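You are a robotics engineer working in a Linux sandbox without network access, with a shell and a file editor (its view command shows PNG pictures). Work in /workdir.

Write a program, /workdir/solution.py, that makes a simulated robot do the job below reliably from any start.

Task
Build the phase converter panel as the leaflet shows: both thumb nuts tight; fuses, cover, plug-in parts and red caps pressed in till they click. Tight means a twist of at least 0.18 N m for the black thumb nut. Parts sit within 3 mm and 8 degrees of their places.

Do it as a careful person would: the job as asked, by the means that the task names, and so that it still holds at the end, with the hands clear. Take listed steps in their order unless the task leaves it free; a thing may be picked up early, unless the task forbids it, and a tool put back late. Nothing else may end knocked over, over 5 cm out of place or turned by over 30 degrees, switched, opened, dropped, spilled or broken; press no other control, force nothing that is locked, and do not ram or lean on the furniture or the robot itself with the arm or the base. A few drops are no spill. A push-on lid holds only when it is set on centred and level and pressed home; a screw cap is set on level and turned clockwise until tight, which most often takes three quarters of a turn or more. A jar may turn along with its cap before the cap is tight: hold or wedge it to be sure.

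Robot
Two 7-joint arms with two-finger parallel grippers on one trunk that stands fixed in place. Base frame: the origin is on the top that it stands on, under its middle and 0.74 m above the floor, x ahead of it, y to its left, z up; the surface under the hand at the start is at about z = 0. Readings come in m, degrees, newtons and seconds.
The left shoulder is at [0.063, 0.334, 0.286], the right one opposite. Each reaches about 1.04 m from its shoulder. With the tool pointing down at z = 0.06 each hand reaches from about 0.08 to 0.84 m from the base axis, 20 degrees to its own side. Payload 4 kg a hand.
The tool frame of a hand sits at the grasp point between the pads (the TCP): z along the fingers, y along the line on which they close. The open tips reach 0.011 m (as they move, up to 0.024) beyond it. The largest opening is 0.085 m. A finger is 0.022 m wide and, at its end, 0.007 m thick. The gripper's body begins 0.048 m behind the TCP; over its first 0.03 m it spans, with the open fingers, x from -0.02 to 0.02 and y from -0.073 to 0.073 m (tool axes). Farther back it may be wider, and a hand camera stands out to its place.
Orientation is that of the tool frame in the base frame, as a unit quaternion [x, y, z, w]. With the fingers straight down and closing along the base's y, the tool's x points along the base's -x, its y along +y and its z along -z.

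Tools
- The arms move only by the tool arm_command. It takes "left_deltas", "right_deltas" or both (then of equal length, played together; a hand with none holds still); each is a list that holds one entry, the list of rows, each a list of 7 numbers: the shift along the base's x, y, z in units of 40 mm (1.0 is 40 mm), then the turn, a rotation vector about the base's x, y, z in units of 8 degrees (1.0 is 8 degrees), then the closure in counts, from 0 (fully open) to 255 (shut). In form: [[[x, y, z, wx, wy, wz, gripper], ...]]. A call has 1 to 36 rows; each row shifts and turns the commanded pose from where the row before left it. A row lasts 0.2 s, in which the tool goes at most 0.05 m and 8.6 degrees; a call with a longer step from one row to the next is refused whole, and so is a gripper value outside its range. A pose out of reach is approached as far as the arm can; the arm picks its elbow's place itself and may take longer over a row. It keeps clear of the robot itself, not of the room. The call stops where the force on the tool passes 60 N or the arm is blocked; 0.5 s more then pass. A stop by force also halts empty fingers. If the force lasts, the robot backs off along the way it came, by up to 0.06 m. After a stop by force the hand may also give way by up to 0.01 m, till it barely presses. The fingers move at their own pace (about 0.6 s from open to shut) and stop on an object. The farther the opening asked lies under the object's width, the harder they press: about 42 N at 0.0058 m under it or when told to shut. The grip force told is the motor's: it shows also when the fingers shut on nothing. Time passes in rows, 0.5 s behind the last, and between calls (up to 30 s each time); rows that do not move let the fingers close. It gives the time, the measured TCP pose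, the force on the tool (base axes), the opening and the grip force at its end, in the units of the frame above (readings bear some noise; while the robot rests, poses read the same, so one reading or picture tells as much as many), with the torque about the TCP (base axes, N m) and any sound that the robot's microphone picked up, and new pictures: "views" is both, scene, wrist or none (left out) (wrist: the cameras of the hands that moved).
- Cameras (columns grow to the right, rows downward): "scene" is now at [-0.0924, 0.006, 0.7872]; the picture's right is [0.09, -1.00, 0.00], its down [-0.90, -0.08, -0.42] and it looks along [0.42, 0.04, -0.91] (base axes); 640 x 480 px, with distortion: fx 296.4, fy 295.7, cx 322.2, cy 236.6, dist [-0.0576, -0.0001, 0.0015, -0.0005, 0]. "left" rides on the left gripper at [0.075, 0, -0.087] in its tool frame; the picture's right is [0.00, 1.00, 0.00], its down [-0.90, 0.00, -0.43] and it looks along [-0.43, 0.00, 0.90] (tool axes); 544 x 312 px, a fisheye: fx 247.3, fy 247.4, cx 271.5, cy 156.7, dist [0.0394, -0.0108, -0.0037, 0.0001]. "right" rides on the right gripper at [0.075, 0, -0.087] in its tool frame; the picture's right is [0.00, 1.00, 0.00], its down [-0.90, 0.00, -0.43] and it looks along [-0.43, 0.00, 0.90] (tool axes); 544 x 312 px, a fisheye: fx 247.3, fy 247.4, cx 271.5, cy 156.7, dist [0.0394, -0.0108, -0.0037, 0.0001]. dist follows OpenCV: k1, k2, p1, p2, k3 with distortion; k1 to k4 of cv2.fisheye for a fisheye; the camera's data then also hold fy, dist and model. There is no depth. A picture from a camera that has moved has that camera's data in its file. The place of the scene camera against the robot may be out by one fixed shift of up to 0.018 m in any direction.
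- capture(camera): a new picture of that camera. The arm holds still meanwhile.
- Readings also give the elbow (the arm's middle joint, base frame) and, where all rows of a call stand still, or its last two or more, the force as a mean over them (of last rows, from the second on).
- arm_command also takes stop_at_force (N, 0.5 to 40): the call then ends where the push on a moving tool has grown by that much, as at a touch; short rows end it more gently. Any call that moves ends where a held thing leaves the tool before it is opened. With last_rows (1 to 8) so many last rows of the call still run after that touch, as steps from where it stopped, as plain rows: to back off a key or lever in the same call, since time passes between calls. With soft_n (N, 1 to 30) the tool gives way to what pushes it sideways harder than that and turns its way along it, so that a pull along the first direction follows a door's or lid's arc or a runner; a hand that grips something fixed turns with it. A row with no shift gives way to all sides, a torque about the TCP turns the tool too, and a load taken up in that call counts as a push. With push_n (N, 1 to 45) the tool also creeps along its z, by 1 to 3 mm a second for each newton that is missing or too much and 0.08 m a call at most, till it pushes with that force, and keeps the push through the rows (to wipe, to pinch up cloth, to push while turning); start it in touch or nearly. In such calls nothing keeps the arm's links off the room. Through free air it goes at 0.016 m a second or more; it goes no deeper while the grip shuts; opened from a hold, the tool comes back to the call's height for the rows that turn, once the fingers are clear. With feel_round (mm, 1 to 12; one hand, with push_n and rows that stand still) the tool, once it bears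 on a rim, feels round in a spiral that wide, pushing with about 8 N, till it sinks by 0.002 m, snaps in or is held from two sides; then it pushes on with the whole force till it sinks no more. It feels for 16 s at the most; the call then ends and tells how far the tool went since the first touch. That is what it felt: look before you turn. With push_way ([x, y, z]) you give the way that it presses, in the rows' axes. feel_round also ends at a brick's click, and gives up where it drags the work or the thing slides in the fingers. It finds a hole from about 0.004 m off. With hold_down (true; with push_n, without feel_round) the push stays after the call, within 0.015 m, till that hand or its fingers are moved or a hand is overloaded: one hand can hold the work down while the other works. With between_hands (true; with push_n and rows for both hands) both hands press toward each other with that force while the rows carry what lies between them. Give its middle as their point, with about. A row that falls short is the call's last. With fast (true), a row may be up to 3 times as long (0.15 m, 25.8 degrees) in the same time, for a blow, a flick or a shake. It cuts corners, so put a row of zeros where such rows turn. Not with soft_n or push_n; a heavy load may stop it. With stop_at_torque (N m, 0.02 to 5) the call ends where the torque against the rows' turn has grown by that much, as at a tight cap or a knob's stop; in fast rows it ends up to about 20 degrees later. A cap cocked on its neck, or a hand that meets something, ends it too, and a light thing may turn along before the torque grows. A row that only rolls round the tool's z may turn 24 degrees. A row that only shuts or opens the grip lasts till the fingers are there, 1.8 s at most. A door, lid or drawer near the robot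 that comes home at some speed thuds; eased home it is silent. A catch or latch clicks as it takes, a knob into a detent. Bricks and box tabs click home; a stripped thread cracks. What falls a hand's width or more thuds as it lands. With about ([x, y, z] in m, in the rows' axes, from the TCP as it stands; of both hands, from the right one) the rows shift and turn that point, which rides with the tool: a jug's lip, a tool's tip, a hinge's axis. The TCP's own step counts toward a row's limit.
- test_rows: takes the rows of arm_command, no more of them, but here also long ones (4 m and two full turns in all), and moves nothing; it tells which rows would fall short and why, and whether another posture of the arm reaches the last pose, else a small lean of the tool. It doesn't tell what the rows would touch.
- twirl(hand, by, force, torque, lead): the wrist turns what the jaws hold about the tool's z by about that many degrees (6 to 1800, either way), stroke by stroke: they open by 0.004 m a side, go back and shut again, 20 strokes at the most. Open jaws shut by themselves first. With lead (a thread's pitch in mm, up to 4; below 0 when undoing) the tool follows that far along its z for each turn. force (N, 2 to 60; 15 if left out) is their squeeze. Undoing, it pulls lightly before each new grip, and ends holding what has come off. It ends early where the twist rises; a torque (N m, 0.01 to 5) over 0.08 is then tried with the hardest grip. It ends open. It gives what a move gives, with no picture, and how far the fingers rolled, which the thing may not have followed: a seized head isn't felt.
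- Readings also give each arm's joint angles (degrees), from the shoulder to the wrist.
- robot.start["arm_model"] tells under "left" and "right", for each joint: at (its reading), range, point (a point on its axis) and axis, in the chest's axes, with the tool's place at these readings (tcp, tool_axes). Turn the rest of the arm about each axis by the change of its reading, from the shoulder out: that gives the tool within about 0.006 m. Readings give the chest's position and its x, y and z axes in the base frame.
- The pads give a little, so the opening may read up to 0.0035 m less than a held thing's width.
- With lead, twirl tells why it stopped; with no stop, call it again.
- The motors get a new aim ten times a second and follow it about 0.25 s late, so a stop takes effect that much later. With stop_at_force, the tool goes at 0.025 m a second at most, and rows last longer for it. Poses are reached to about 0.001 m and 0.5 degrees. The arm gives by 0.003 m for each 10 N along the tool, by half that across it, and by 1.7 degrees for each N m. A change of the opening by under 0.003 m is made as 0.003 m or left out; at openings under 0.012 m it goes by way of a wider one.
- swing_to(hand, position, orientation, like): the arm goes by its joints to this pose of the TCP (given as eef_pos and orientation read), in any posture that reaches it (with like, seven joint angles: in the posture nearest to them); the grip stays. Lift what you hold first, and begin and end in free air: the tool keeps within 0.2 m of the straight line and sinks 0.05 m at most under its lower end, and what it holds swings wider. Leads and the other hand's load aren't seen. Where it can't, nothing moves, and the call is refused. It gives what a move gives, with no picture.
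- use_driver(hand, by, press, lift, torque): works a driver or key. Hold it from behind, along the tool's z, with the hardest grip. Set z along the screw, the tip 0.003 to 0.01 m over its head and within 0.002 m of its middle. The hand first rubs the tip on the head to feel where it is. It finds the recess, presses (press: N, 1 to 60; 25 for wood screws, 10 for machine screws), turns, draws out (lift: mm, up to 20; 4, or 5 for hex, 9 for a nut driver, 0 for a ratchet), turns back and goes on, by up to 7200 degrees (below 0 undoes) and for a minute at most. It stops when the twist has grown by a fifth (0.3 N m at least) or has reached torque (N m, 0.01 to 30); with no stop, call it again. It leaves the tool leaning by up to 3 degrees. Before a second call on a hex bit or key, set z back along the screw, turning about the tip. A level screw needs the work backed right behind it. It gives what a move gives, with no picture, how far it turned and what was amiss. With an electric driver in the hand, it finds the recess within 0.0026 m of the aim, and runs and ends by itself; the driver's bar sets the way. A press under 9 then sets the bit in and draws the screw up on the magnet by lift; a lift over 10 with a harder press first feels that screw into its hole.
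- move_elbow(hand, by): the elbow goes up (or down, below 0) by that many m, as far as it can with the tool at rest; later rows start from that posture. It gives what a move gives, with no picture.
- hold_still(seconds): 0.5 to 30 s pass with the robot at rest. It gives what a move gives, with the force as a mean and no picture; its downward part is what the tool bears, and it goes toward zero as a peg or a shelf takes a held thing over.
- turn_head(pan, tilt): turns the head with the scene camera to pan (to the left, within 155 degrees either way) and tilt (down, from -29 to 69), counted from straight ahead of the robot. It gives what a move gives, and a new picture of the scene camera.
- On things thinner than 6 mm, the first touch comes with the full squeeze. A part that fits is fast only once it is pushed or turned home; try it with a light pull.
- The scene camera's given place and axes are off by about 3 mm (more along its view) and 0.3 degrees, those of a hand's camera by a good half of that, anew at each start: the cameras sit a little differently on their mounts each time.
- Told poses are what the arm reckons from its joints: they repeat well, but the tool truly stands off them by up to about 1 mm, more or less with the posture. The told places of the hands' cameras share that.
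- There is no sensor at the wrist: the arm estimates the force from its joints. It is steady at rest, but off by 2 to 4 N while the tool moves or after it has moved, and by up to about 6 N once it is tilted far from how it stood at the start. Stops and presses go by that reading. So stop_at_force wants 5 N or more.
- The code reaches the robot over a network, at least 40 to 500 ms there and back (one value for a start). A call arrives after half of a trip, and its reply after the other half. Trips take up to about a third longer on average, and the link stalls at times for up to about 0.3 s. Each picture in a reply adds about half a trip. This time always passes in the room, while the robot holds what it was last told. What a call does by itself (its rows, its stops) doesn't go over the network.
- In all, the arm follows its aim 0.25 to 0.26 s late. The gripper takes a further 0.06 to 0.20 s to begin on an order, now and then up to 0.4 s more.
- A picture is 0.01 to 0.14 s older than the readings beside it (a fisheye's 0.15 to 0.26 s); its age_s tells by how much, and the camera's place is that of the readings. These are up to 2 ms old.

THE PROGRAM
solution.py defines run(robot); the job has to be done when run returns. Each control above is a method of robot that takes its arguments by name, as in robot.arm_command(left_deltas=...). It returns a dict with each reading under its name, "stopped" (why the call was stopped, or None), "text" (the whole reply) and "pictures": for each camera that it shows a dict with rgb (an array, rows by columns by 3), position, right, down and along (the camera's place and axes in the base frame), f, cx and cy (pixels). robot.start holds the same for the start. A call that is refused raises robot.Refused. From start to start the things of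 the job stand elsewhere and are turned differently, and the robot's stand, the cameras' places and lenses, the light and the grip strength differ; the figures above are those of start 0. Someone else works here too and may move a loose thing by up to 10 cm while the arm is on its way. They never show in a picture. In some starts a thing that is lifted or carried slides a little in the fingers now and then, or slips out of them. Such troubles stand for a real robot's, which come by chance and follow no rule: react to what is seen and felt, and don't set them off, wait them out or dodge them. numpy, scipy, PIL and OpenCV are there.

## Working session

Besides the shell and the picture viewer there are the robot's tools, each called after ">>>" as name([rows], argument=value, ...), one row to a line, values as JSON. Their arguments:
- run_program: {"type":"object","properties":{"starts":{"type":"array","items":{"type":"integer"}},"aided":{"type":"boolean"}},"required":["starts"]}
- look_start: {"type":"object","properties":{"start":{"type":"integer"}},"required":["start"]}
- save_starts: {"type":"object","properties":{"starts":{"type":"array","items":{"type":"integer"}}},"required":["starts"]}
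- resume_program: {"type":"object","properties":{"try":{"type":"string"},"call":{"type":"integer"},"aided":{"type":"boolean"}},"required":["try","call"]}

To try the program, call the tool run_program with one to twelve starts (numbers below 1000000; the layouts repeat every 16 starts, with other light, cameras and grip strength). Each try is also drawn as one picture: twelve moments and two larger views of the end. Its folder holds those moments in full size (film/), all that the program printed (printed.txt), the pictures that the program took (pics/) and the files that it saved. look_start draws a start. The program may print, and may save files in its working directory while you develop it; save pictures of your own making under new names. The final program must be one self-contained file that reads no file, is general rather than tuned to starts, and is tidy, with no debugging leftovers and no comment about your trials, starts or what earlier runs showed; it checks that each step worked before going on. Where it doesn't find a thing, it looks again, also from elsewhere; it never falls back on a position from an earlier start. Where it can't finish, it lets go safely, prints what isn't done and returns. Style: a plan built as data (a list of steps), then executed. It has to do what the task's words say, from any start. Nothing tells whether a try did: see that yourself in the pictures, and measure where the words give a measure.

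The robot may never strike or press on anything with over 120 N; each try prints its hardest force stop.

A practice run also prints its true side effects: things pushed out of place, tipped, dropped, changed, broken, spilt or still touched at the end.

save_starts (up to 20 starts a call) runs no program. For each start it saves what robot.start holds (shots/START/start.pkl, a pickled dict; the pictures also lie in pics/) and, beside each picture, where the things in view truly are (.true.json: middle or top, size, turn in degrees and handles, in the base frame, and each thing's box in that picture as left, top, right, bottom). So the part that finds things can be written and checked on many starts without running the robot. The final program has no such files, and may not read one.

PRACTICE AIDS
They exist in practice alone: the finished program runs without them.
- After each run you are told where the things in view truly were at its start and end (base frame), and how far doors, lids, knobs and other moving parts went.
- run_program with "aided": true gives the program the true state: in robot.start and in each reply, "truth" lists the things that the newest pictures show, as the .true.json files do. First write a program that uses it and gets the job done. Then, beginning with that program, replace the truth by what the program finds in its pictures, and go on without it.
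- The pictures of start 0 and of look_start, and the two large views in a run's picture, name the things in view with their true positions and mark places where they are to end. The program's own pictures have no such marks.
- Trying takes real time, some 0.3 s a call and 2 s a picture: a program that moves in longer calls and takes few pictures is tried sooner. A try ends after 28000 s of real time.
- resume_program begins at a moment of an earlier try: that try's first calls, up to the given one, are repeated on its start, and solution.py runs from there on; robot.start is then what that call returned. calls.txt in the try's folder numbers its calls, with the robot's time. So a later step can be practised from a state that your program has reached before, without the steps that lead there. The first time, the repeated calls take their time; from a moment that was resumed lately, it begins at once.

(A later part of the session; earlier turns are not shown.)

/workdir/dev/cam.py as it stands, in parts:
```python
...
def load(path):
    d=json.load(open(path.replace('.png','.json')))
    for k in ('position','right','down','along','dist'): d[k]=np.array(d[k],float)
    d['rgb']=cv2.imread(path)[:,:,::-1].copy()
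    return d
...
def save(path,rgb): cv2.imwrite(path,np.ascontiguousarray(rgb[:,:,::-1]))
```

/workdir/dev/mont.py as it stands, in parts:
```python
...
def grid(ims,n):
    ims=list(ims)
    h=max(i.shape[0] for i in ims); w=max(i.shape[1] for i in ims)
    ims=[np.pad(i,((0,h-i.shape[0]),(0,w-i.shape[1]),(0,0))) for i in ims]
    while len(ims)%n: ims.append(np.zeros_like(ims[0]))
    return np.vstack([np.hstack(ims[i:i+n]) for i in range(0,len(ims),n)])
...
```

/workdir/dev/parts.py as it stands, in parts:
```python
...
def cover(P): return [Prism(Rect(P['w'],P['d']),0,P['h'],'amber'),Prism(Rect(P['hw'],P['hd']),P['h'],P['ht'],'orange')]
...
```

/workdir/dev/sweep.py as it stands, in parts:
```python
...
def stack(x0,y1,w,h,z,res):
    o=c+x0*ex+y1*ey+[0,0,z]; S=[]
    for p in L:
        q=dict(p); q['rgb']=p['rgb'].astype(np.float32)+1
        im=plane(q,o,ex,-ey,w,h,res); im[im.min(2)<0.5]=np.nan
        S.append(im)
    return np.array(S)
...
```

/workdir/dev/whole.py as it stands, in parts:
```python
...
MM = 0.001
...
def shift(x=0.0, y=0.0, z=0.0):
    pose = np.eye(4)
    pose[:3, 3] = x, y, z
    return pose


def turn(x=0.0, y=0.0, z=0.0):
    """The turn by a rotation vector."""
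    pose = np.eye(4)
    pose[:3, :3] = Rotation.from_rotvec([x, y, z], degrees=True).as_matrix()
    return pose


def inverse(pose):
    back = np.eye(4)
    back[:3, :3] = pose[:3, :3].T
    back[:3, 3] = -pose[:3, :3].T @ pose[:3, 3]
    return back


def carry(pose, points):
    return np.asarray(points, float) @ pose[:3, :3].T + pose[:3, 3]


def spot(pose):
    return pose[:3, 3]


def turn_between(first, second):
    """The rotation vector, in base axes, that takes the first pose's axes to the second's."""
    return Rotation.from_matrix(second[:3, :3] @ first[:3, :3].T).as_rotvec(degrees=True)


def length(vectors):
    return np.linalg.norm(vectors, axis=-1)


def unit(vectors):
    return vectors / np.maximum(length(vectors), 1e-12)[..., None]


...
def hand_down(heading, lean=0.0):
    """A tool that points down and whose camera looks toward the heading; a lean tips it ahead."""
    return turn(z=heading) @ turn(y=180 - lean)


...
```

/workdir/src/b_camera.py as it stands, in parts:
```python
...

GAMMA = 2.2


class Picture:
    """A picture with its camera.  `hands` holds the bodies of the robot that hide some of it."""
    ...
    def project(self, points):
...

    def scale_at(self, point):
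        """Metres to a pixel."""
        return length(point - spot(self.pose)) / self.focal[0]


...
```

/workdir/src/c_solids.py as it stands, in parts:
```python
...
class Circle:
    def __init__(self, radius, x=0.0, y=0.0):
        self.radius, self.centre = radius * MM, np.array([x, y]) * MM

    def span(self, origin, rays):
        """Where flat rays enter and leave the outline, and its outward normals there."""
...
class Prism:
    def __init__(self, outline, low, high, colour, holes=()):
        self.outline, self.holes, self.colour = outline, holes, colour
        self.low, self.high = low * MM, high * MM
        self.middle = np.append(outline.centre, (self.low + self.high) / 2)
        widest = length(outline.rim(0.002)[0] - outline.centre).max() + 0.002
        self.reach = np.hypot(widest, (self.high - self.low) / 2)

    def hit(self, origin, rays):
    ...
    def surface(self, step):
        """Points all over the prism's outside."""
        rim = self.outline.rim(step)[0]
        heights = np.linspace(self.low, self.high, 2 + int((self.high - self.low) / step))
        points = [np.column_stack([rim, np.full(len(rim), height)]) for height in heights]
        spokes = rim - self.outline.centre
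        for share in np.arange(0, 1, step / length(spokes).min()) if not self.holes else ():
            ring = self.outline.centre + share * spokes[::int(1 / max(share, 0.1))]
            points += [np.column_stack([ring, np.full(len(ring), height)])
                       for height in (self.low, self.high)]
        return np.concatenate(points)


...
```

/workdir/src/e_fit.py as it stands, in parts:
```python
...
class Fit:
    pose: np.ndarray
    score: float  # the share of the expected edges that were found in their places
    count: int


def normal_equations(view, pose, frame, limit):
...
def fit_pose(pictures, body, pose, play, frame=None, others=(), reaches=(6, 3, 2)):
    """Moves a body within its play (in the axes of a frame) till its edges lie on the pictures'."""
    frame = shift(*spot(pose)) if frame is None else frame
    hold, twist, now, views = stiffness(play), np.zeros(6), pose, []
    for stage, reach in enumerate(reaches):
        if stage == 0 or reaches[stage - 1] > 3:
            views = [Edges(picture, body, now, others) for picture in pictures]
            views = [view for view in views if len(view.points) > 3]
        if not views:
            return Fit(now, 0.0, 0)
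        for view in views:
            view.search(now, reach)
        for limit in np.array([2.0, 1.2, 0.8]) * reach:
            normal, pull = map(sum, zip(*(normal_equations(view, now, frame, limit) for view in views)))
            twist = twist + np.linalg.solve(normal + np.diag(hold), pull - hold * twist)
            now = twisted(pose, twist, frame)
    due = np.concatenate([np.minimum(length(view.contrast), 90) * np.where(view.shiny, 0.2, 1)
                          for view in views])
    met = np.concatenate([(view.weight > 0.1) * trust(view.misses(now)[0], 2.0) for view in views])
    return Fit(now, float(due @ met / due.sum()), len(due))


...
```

View /workdir/pics/a.png

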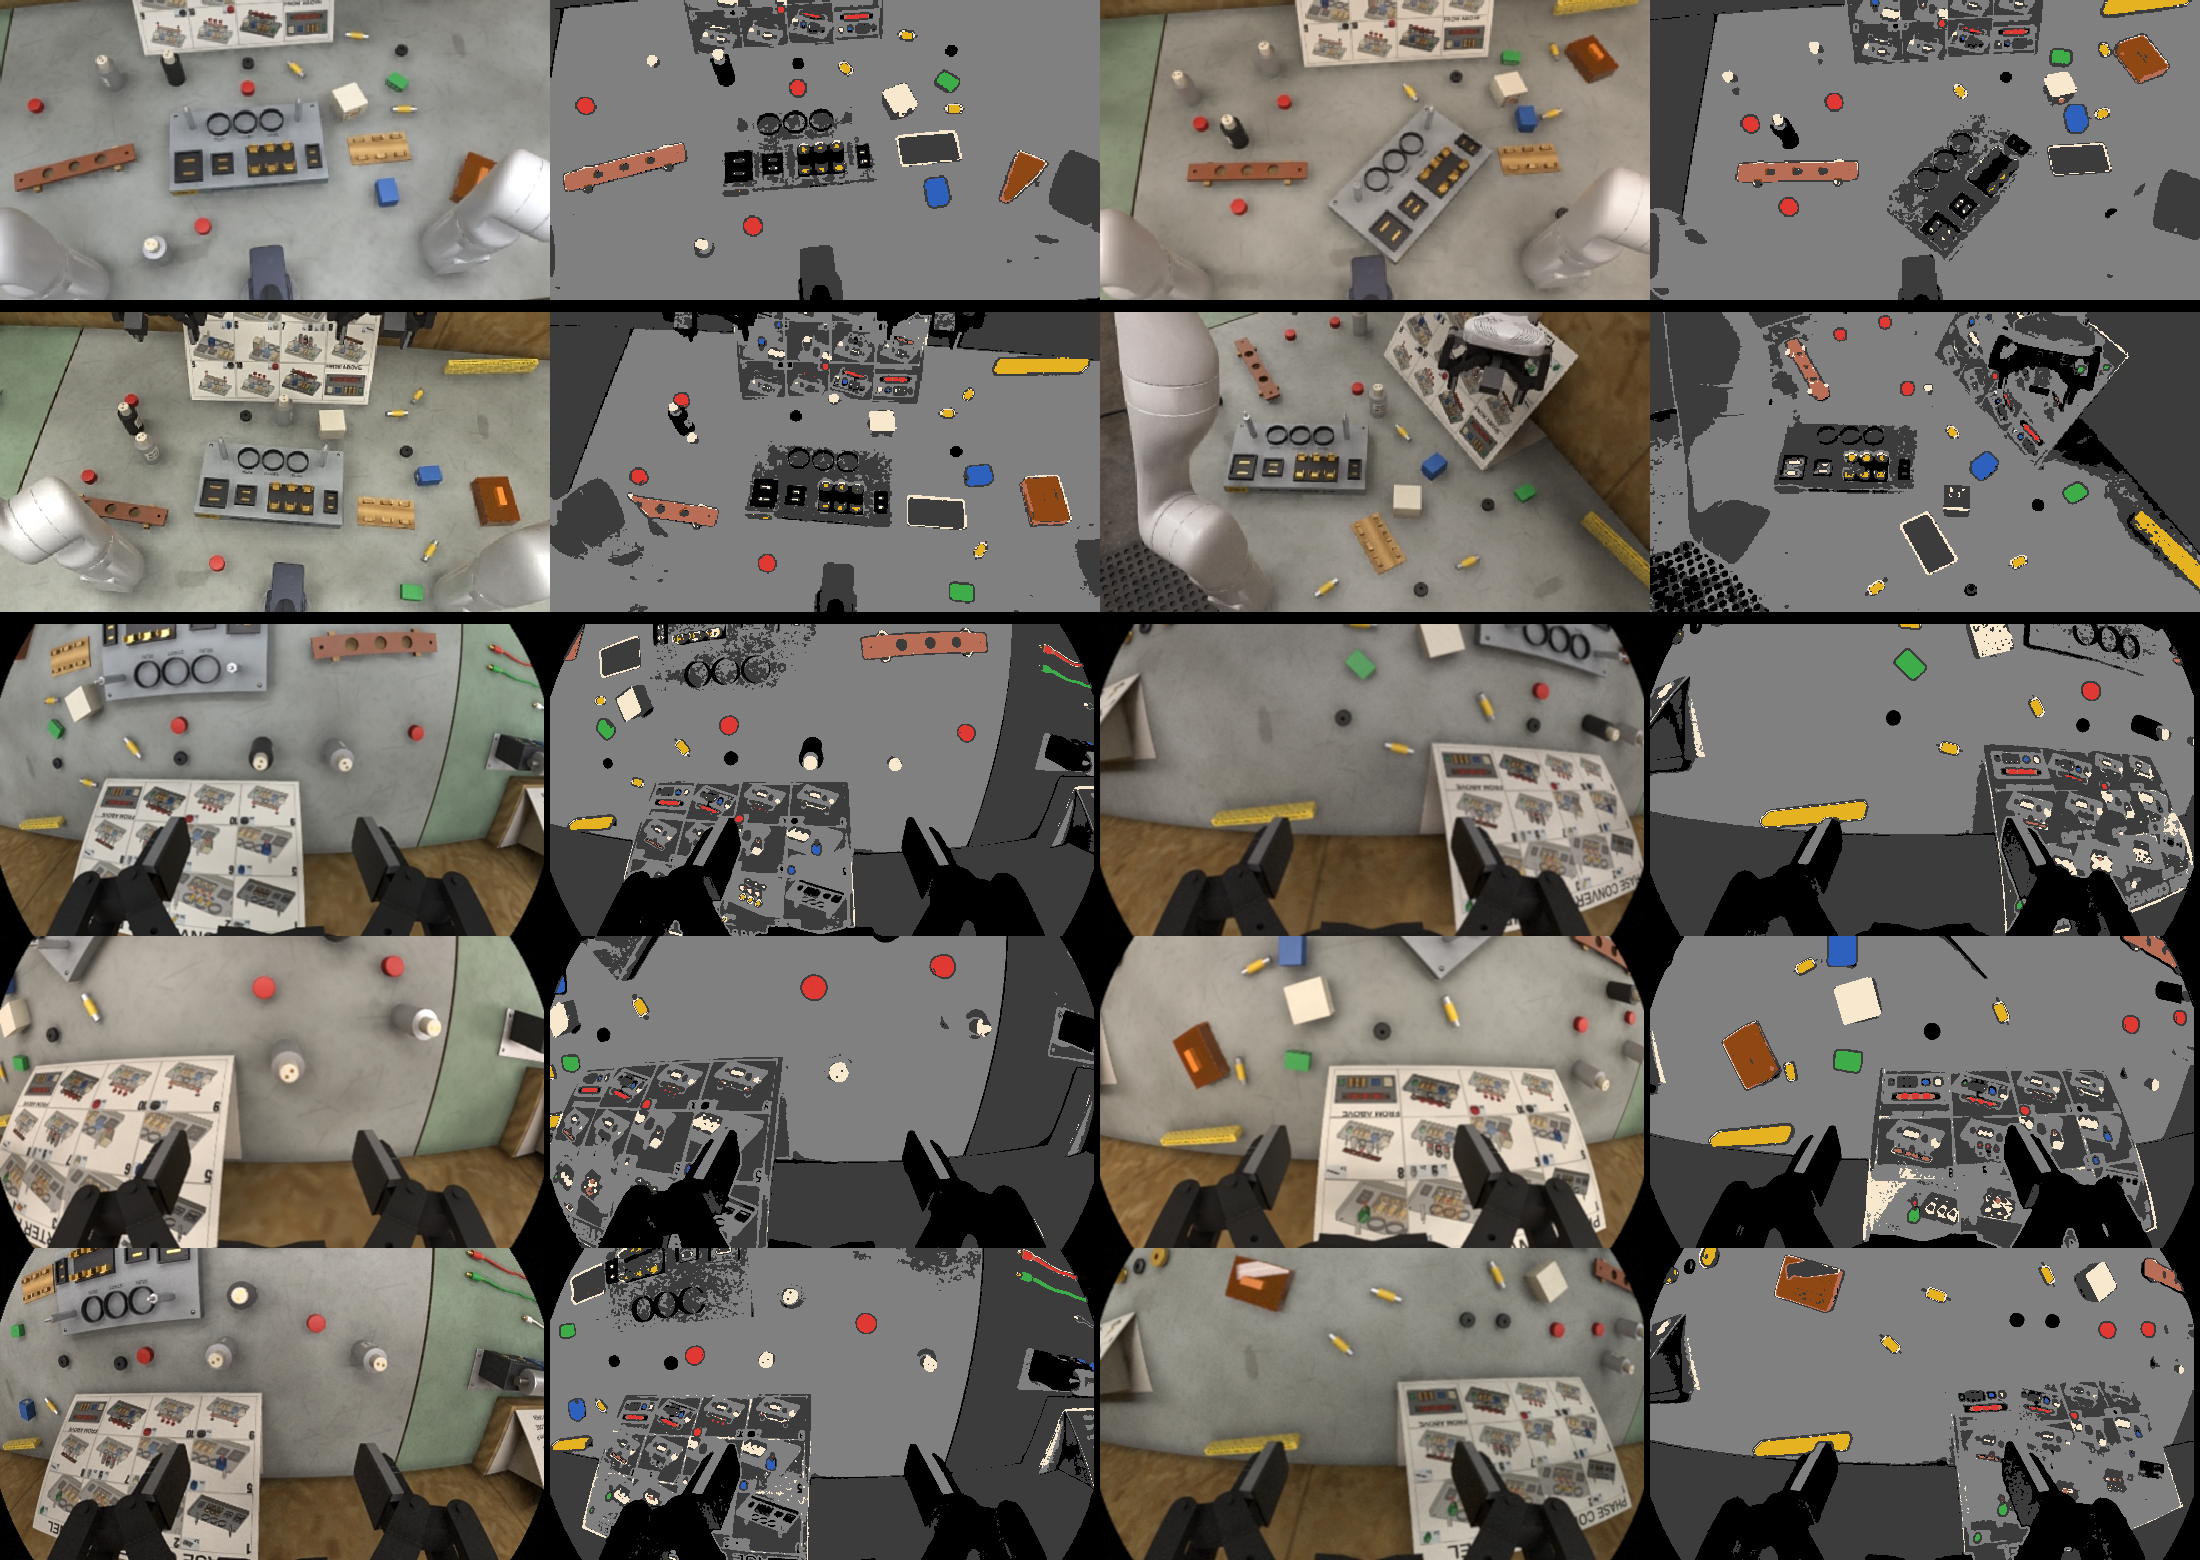

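```bash
cd /workdir && python - <<'E'
s=open('src/e_fit.py').read()
s=s.replace('''    count: int

''','''    weight: float  # how many edges were expected

    @property
    def evidence(self):
        return self.weight * (self.score - 0.4)

''')
s=s.replace("return Fit(now, 0.0, 0)","return Fit(now, 0.0, 0.0)")
s=s.replace("return Fit(now, float(due @ met / due.sum()), len(due))","return Fit(now, float(due @ met / due.sum()), due.sum() / 90)")
open('src/e_fit.py','w').write(s)
s=open('src/b_camera.py').read()
s=s.replace('''    def scale_at(self, point):''','''    def silhouette(self, scene, balls=(), grow=0):
        """The pixels that (body, pose) pairs and (x, y, z, radius) balls cover."""
        mask = np.zeros(self.rgb.shape[:2], np.uint8)
        for body, pose in scene:
            for prism in body:
                points = carry(pose, prism.hull)
                points = points[unit(points - spot(self.pose)) @ self.pose[:3, 2] > 0.1]
                if len(points) > 2:
                    corners = np.round(self.project(points) * 8).astype(np.int32)
                    cv2.fillConvexPoly(mask, cv2.convexHull(corners), 1, shift=3)
        for ball in balls:
            seen = carry(inverse(self.pose), ball[:3])
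            if seen[2] > 0.2 * length(seen) and length(seen) > 1.2 * ball[3]:
                out = unit(np.cross(seen, RING)) * ball[3] / np.sqrt(1 - (ball[3] / length(seen)) ** 2)
                corners = np.round(self.project(carry(self.pose, seen + out))).astype(np.int32)
                cv2.fillConvexPoly(mask, cv2.convexHull(corners), 1)
        return grown(mask, grow)

    def scale_at(self, point):''')
s=s.replace('''GAMMA = 2.2
''','''GAMMA = 2.2
RING = np.array([[np.cos(angle), np.sin(angle), 0] for angle in np.radians(range(0, 360, 15))])
''')
s+='''def grown(mask, pixels):
    disc = cv2.getStructuringElement(cv2.MORPH_ELLIPSE, (2 * pixels + 1,) * 2)
    return cv2.dilate(mask.astype(np.uint8), disc) > 0


class Colours:
    """A picture's colours, taken against those of the bare bench around them."""

    def __init__(self, picture, on_bench):
        logs = np.log(np.maximum(cv2.GaussianBlur(picture.rgb, (0, 0), 0.6), 4))
        red, green, blue = cv2.split(logs)
        values = cv2.merge([red - green, blue - green, np.log(np.exp(logs).mean(axis=2))])
        few = values[::4, ::4][on_bench[::4, ::4]] if on_bench.sum() > 500 else values[::4, ::4].reshape(-1, 3)
        counts, reds, blues = np.histogram2d(few[:, 0], few[:, 1], 30, [(-0.3, 0.3)] * 2)
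        row, column = np.unravel_index(cv2.GaussianBlur(counts, (3, 3), 0).argmax(), counts.shape)
        usual = length(few[:, :2] - [reds[row] + 0.01, blues[column] + 0.01])
        values -= np.median(few[usual <= max(0.04, usual.min())], axis=0)
        plain = on_bench & (length(values[..., :2]) < 0.06) & (np.abs(values[..., 2] + 0.1) < 0.35)
        sums = cv2.resize(np.dstack([values * plain[..., None], plain.astype(np.float32)]), None,
                          fx=0.125, fy=0.125, interpolation=cv2.INTER_AREA)
        sums = cv2.resize(cv2.GaussianBlur(sums, (0, 0), 3), plain.shape[::-1])
        red, blue, self.level = cv2.split(values - sums[..., :3] / (sums[..., 3:] + 0.03))
        self.red, self.warmth = red, red - blue
        self.hue, self.chroma = np.degrees(np.arctan2(blue, red)), np.hypot(red, blue)

    def _near(self, hue, spread, chroma, level):
        return (np.abs(self.hue - hue) < spread) & (self.chroma > chroma) & (self.level > level)

    def tint(self, name):
        """The pixels of one of the colours that things are known by."""
        pale = self.chroma < 0.3
        return {
            "red": lambda: self._near(0, 15, 0.45, -1.4),
            "brown": lambda: self._near(-28, 13, 0.24, -1.2),
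            "amber": lambda: self._near(-52, 16, 0.5, -1.4) & (self.red > 0.42),
            "wood": lambda: self._near(-62, 16, 0.35, -2.0),
            "yellow": lambda: self._near(-80, 10, 0.45, -0.5),
            "green": lambda: self._near(-144, 20, 0.45, -1.3),
            "blue": lambda: self._near(130, 25, 0.33, -1.4),
            "cream": lambda: pale & (self.warmth > 0.03) & (self.level + 1.5 * np.minimum(self.warmth, 0.12) > 0.27),
            "black": lambda: pale & (self.level < -0.7),
            "bench": lambda: (self.chroma < 0.11) & (np.abs(self.level + 0.15) < 0.45),
        }[name]()


'''
open('src/b_camera.py','w').write(s)
s=open('src/c_solids.py').read()
s=s.replace('''        widest = length(outline.rim(0.002)[0] - outline.centre).max() + 0.002
        self.reach = np.hypot(widest, (self.high - self.low) / 2)
''','''        self.hull = np.array([[*point, z] for point in outline.points for z in (self.low, self.high)])
        self.reach = length(self.hull - self.middle).max()
''')
s=s.replace('''        self.radius, self.centre = radius * MM, np.array([x, y]) * MM
''','''        self.radius, self.centre = radius * MM, np.array([x, y]) * MM
        self.points = self.centre + self.radius * RING[:, :2]
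''')
s=s.replace('''        rim = self.outline.rim(step)[0]
        heights''','''        rim = self.outline.rim(step)[0]
        if isinstance(self.outline, Rect):
            rim = np.concatenate([rim, self.outline.points])
        heights''')
s=s.replace('''        spokes = rim - self.outline.centre
        for share in np.arange(0, 1, step / length(spokes).min()) if not self.holes else ():
            ring = self.outline.centre + share * spokes[::int(1 / max(share, 0.1))]
            points += [np.column_stack([ring, np.full(len(ring), height)])
                       for height in (self.low, self.high)]
        return np.concatenate(points)
''','''        low, high = rim.min(axis=0) + step, rim.max(axis=0) - step / 2
        inside = np.mgrid[low[0]:high[0]:step, low[1]:high[1]:step].reshape(2, -1).T
        if isinstance(self.outline, Circle):
            inside = inside[length(inside - self.outline.centre) < self.outline.radius]
        points += [np.column_stack([inside, np.full(len(inside), z)]) for z in (self.low, self.high)]
        return np.concatenate(points)
''')
open('src/c_solids.py','w').write(s)
E
cat > src/f_kinematics.py <<'E'
# ---------------------------------------------------------------------------------------------
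# The arms' geometry.  A posture is seven angles: about z, y, z, y, z, y and z from the shoulder out.
# ---------------------------------------------------------------------------------------------

SIDES = {"left": 1, "right": -1}
JOINT_SIGNS = {"left": np.array([-1, 1, 1, 1, 1, 1, 1]), "right": np.array([1, 1, -1, 1, -1, 1, -1])}
JOINT_LOW = np.array([-175, -126, -175, 2, -175, -117, -175])
JOINT_HIGH = np.array([175, 126, 175, 145, 175, 117, 175])
UPPER_ARM, FOREARM, WRIST = 0.4208, 0.3144, 0.3095
SWIVELS = np.arange(-75, 76, 15)  # of the elbow about the line from shoulder to wrist; 0 is on top


def shoulder(side):
    return np.array([0.06, 0.33 * SIDES[side], 0.2858])


def postures(side, tool):
    """The postures that reach a pose, one for each swivel, and how far each is from its limits."""
    reach = spot(tool) - WRIST * tool[:3, 2] - shoulder(side)
    far, way = length(reach), unit(reach)
    along = np.clip((UPPER_ARM ** 2 - FOREARM ** 2 + far ** 2) / (2 * far), 0, UPPER_ARM - 1e-6)
    top, swivel = unit(Z - way * way[2]), np.radians(SWIVELS)[:, None]
    out = np.cos(swivel) * top + np.sin(swivel) * np.cross(way, top)
    upper = unit(along * way + np.sqrt(UPPER_ARM ** 2 - along ** 2) * out)
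    fore, hinge = unit(reach - UPPER_ARM * upper), np.cross(out, way)
    first = np.arctan2(upper[:, 1], upper[:, 0])
    level = np.column_stack([-np.sin(first), np.cos(first), 0 * first])
    third = np.arctan2(-np.sum(hinge * np.cross(level, upper), axis=1), np.sum(hinge * level, axis=1))
    rest = np.stack([np.cross(hinge, fore), hinge, fore], axis=1) @ tool[:3, :3] * [-1, -1, 1]
    flip = np.where(rest[:, 0, 2] < 0, -1, 1)
    angles = np.degrees(np.column_stack([
        first, np.arccos(upper[:, 2]), third, np.arccos(np.clip(np.sum(upper * fore, axis=1), -1, 1)),
        np.arctan2(flip * rest[:, 1, 2], flip * rest[:, 0, 2]),
        flip * np.arccos(np.clip(rest[:, 2, 2], -1, 1)),
        np.arctan2(flip * rest[:, 2, 1], -flip * rest[:, 2, 0])]))
    leeway = np.minimum(angles - JOINT_LOW, JOINT_HIGH - angles)
    leeway[:, 3] = np.minimum(angles[:, 3] - 14, 2 * (JOINT_HIGH[3] - angles[:, 3]))
    return angles, np.minimum(leeway.min(axis=1), np.abs(angles[:, 5]) - 6)


def arm_at(side, posture):
    """The tool's pose in a posture, and (x, y, z, radius) balls along upper arm, forearm and wrist."""
    upper = Rotation.from_euler("ZYZ", posture[:3], degrees=True).as_matrix()
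    fore = upper @ turn(y=posture[3])[:3, :3]
    tool = np.eye(4)
    tool[:3, :3] = fore @ Rotation.from_euler("ZYZ", posture[4:], degrees=True).as_matrix() * [-1, -1, 1]
    elbow = shoulder(side) + UPPER_ARM * upper[:, 2]
    wrist = elbow + FOREARM * fore[:, 2]
    tool[:3, 3] = wrist + WRIST * tool[:3, 2]
    return tool, [balls(shoulder(side), elbow, 0.07, 10), balls(elbow, wrist, 0.062, 8),
                  balls(wrist, spot(tool) - 0.17 * tool[:3, 2], 0.053, 4)]


def balls(start, end, radius, count):
    return np.column_stack([np.linspace(start, end, count), np.full(count, radius)])


def hand_balls(tool):
    """Balls that enclose a hand."""
    local = np.array([(0, 0, -150, 60), (50, 25, -150, 50), (50, -25, -150, 50), (-15, 0, -100, 55),
                      (70, 0, -97, 38), (0, 42, -50, 42), (0, -42, -50, 42), (0, 40, -8, 28),
                      (0, -40, -8, 28), (0, 0, -5, 32)]) * MM
    return np.column_stack([carry(tool, local[:, :3]), local[:, 3]])


def column_balls(side):
    foot = shoulder(side) * [1, 1, 0]
    return np.concatenate([balls(foot, foot + 0.17 * Z, 0.05, 12), balls(foot + 0.2 * Z, foot + 0.23 * Z, 0.06, 2),
                           balls(foot + 0.26 * Z, shoulder(side), 0.072, 2)])


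TRUNK_BALLS = np.concatenate([
    balls([0, 0, 0], [0, 0, 0.02], 0.052, 2), balls([-0.04, 0, 0.075], [0.042, 0, 0.075], 0.04, 5),
    balls([-0.04, 0, 0.105], [0.042, 0, 0.105], 0.04, 5), balls([-0.01, 0, 0.1], [-0.13, 0, 0.8], 0.042, 24),
    balls([-0.13, 0.04, 0.82], [-0.13, -0.04, 0.82], 0.09, 2)])


E
cat > dev/t4.py <<'E'
from lib import *
rng=np.random.default_rng(0); e=0
for i in range(200):
    T=shift(*rng.uniform([.2,-.1,0],[.5,.6,.3]))@hand_down(rng.uniform(-180,180),rng.uniform(-48,48))
    q,lw=postures('left',T)
    for a,l in zip(q,lw):
        if l>0: e=max(e,np.abs(arm_at('left',a)[0]-T).max())
print('ik err',e)
ims=[]
for s in (0,3,10,14):
    d=pickle.load(open(f'/workdir/shots/{s}/start.pkl','rb')); B=[TRUNK_BALLS]
    for h in SIDES:
        T,b=arm_at(h,np.array(d[h+'_joint angles'])*JOINT_SIGNS[h]); B+=b+[hand_balls(T),column_balls(h)]; print(np.round((spot(T)-d[h+'_eef_pos'])/MM,1),end=' ')
    p=Picture(d['pictures']['scene']); m=p.silhouette([],np.concatenate(B)); im=p.rgb.astype(np.uint8); im[m^grown(m,1)]=(255,0,255); ims.append(im)
save('/workdir/pics/a.png',grid(ims,2))
E
cd dev && python t4.py
```

```text
ik err 5.10702591327572e-15
[-13.7   0.7   4.6] [ 4.6  0.6 -0.6] [ 7.4 -0.1 -2.2] [13.1  0.6 -8.1] [16.2 -0.3 -5.6] [ 4.2  0.9 -1.2] [-7.3  0.2  2.9] [ 0.8 -0.8 -0.4] 
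```

View /workdir/pics/a.png

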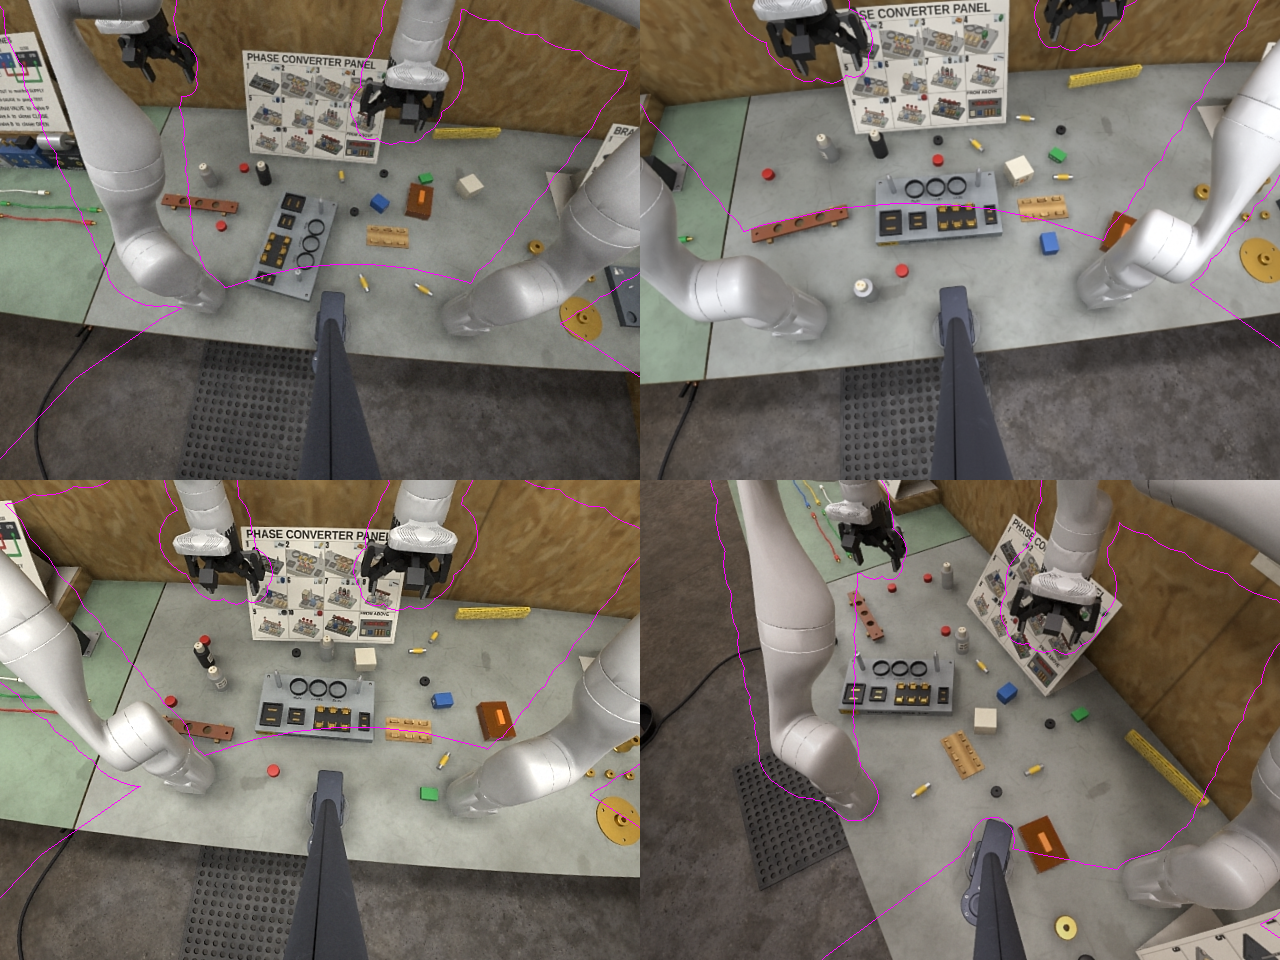

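```bash
cd /workdir/dev && python - <<'E'
from lib import *
for s in (0,3,10):
    d=pickle.load(open(f'/workdir/shots/{s}/start.pkl','rb')); 
    for h in SIDES:
        m=d['arm_model'][h]
        if s==0 and h=='left': print(m)
        T,b=arm_at(h,np.array(d[h+'_joint angles'])*JOINT_SIGNS[h]); E=shift(*d[h+'_eef_pos']); E[:3,:3]=Rotation.from_quat(d[h+'_orientation']).as_matrix()
        print(s,h,d[h+'_joint angles'],'tcp err',np.round((spot(T)-spot(E))/MM,1),np.round(turn_between(E,T),1),'elbow err',np.round((b[0][-1,:3]-d[h+'_elbow'])/MM,1))
E
```

```text
{'at': [39.68, 22.06, 73.14, 85.22, -21.08, 88.16, -147.05], 'range': [[-175.0, 175.0], [-126.0, 126.0], [-175.0, 175.0], [2.0, 145.0], [-175.0, 175.0], [-117.0, 117.0], [-175.0, 175.0]], 'point': [[0.06, 0.33, -0.1283], [0.0634, 0.3341, 0.0], [0.1283, 0.2886, 0.195], [0.1923, 0.2331, 0.3877], [0.3704, 0.3412, 0.3789], [0.4594, 0.3986, 0.3756], [0.4596, 0.3985, 0.2081]], 'axis': [[0.0, 0.0, -1.0], [0.6386, 0.7696, 0.0], [0.2891, -0.2398, 0.9268], [-0.4974, 0.7895, 0.3595], [0.8392, 0.543, -0.0313], [-0.5432, 0.8396, 0.0], [0.0007, 0.0004, -1.0]], 'slides': [False, False, False, False, False, False, False], 'tcp': [0.4597, 0.3986, 0.0661], 'tool_axes': [[-1.0, 0.0007, -0.0007], [0.0007, 1.0, 0.0004], [0.0007, 0.0004, -1.0]]}
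0 left [39.7, 22.1, 73.1, 85.2, -21.1, 88.2, -147.1] tcp err [-13.7   0.7   4.6] [ 0.   0.  -0.1] elbow err [-10.2  -4.1   2.6]
0 right [22.2, 11.5, -19.5, 88.4, 4.1, 80.8, 138.1] tcp err [ 4.6  0.6 -0.6] [ 0.  -0.1 -0. ] elbow err [-0.2  5.8 -0.9]
3 left [-3.0, 14.8, -34.3, 84.6, 8.3, 83.2, 148.5] tcp err [ 7.4 -0.1 -2.2] [-0.   0.1  0.1] elbow err [ 4.3 -6.4 -1.5]
3 right [-36.8, 39.0, -77.9, 80.2, 37.9, 90.0, 142.2] tcp err [13.1  0.6 -8.1] [-0.1  0.1 -0. ] elbow err [10.2  5.2 -4.3]
10 left [-42.2, 27.2, -83.6, 101.0, 27.8, 77.3, 132.9] tcp err [16.2 -0.3 -5.6] [-0.1 -0.  -0. ] elbow err [11.5 -3.8 -2.9]
10 right [21.6, 10.9, -19.3, 88.8, 3.6, 81.0, 138.8] tcp err [ 4.2  0.9 -1.2] [-0.   0.1  0.1] elbow err [-0.2  6.3  0. ]
```

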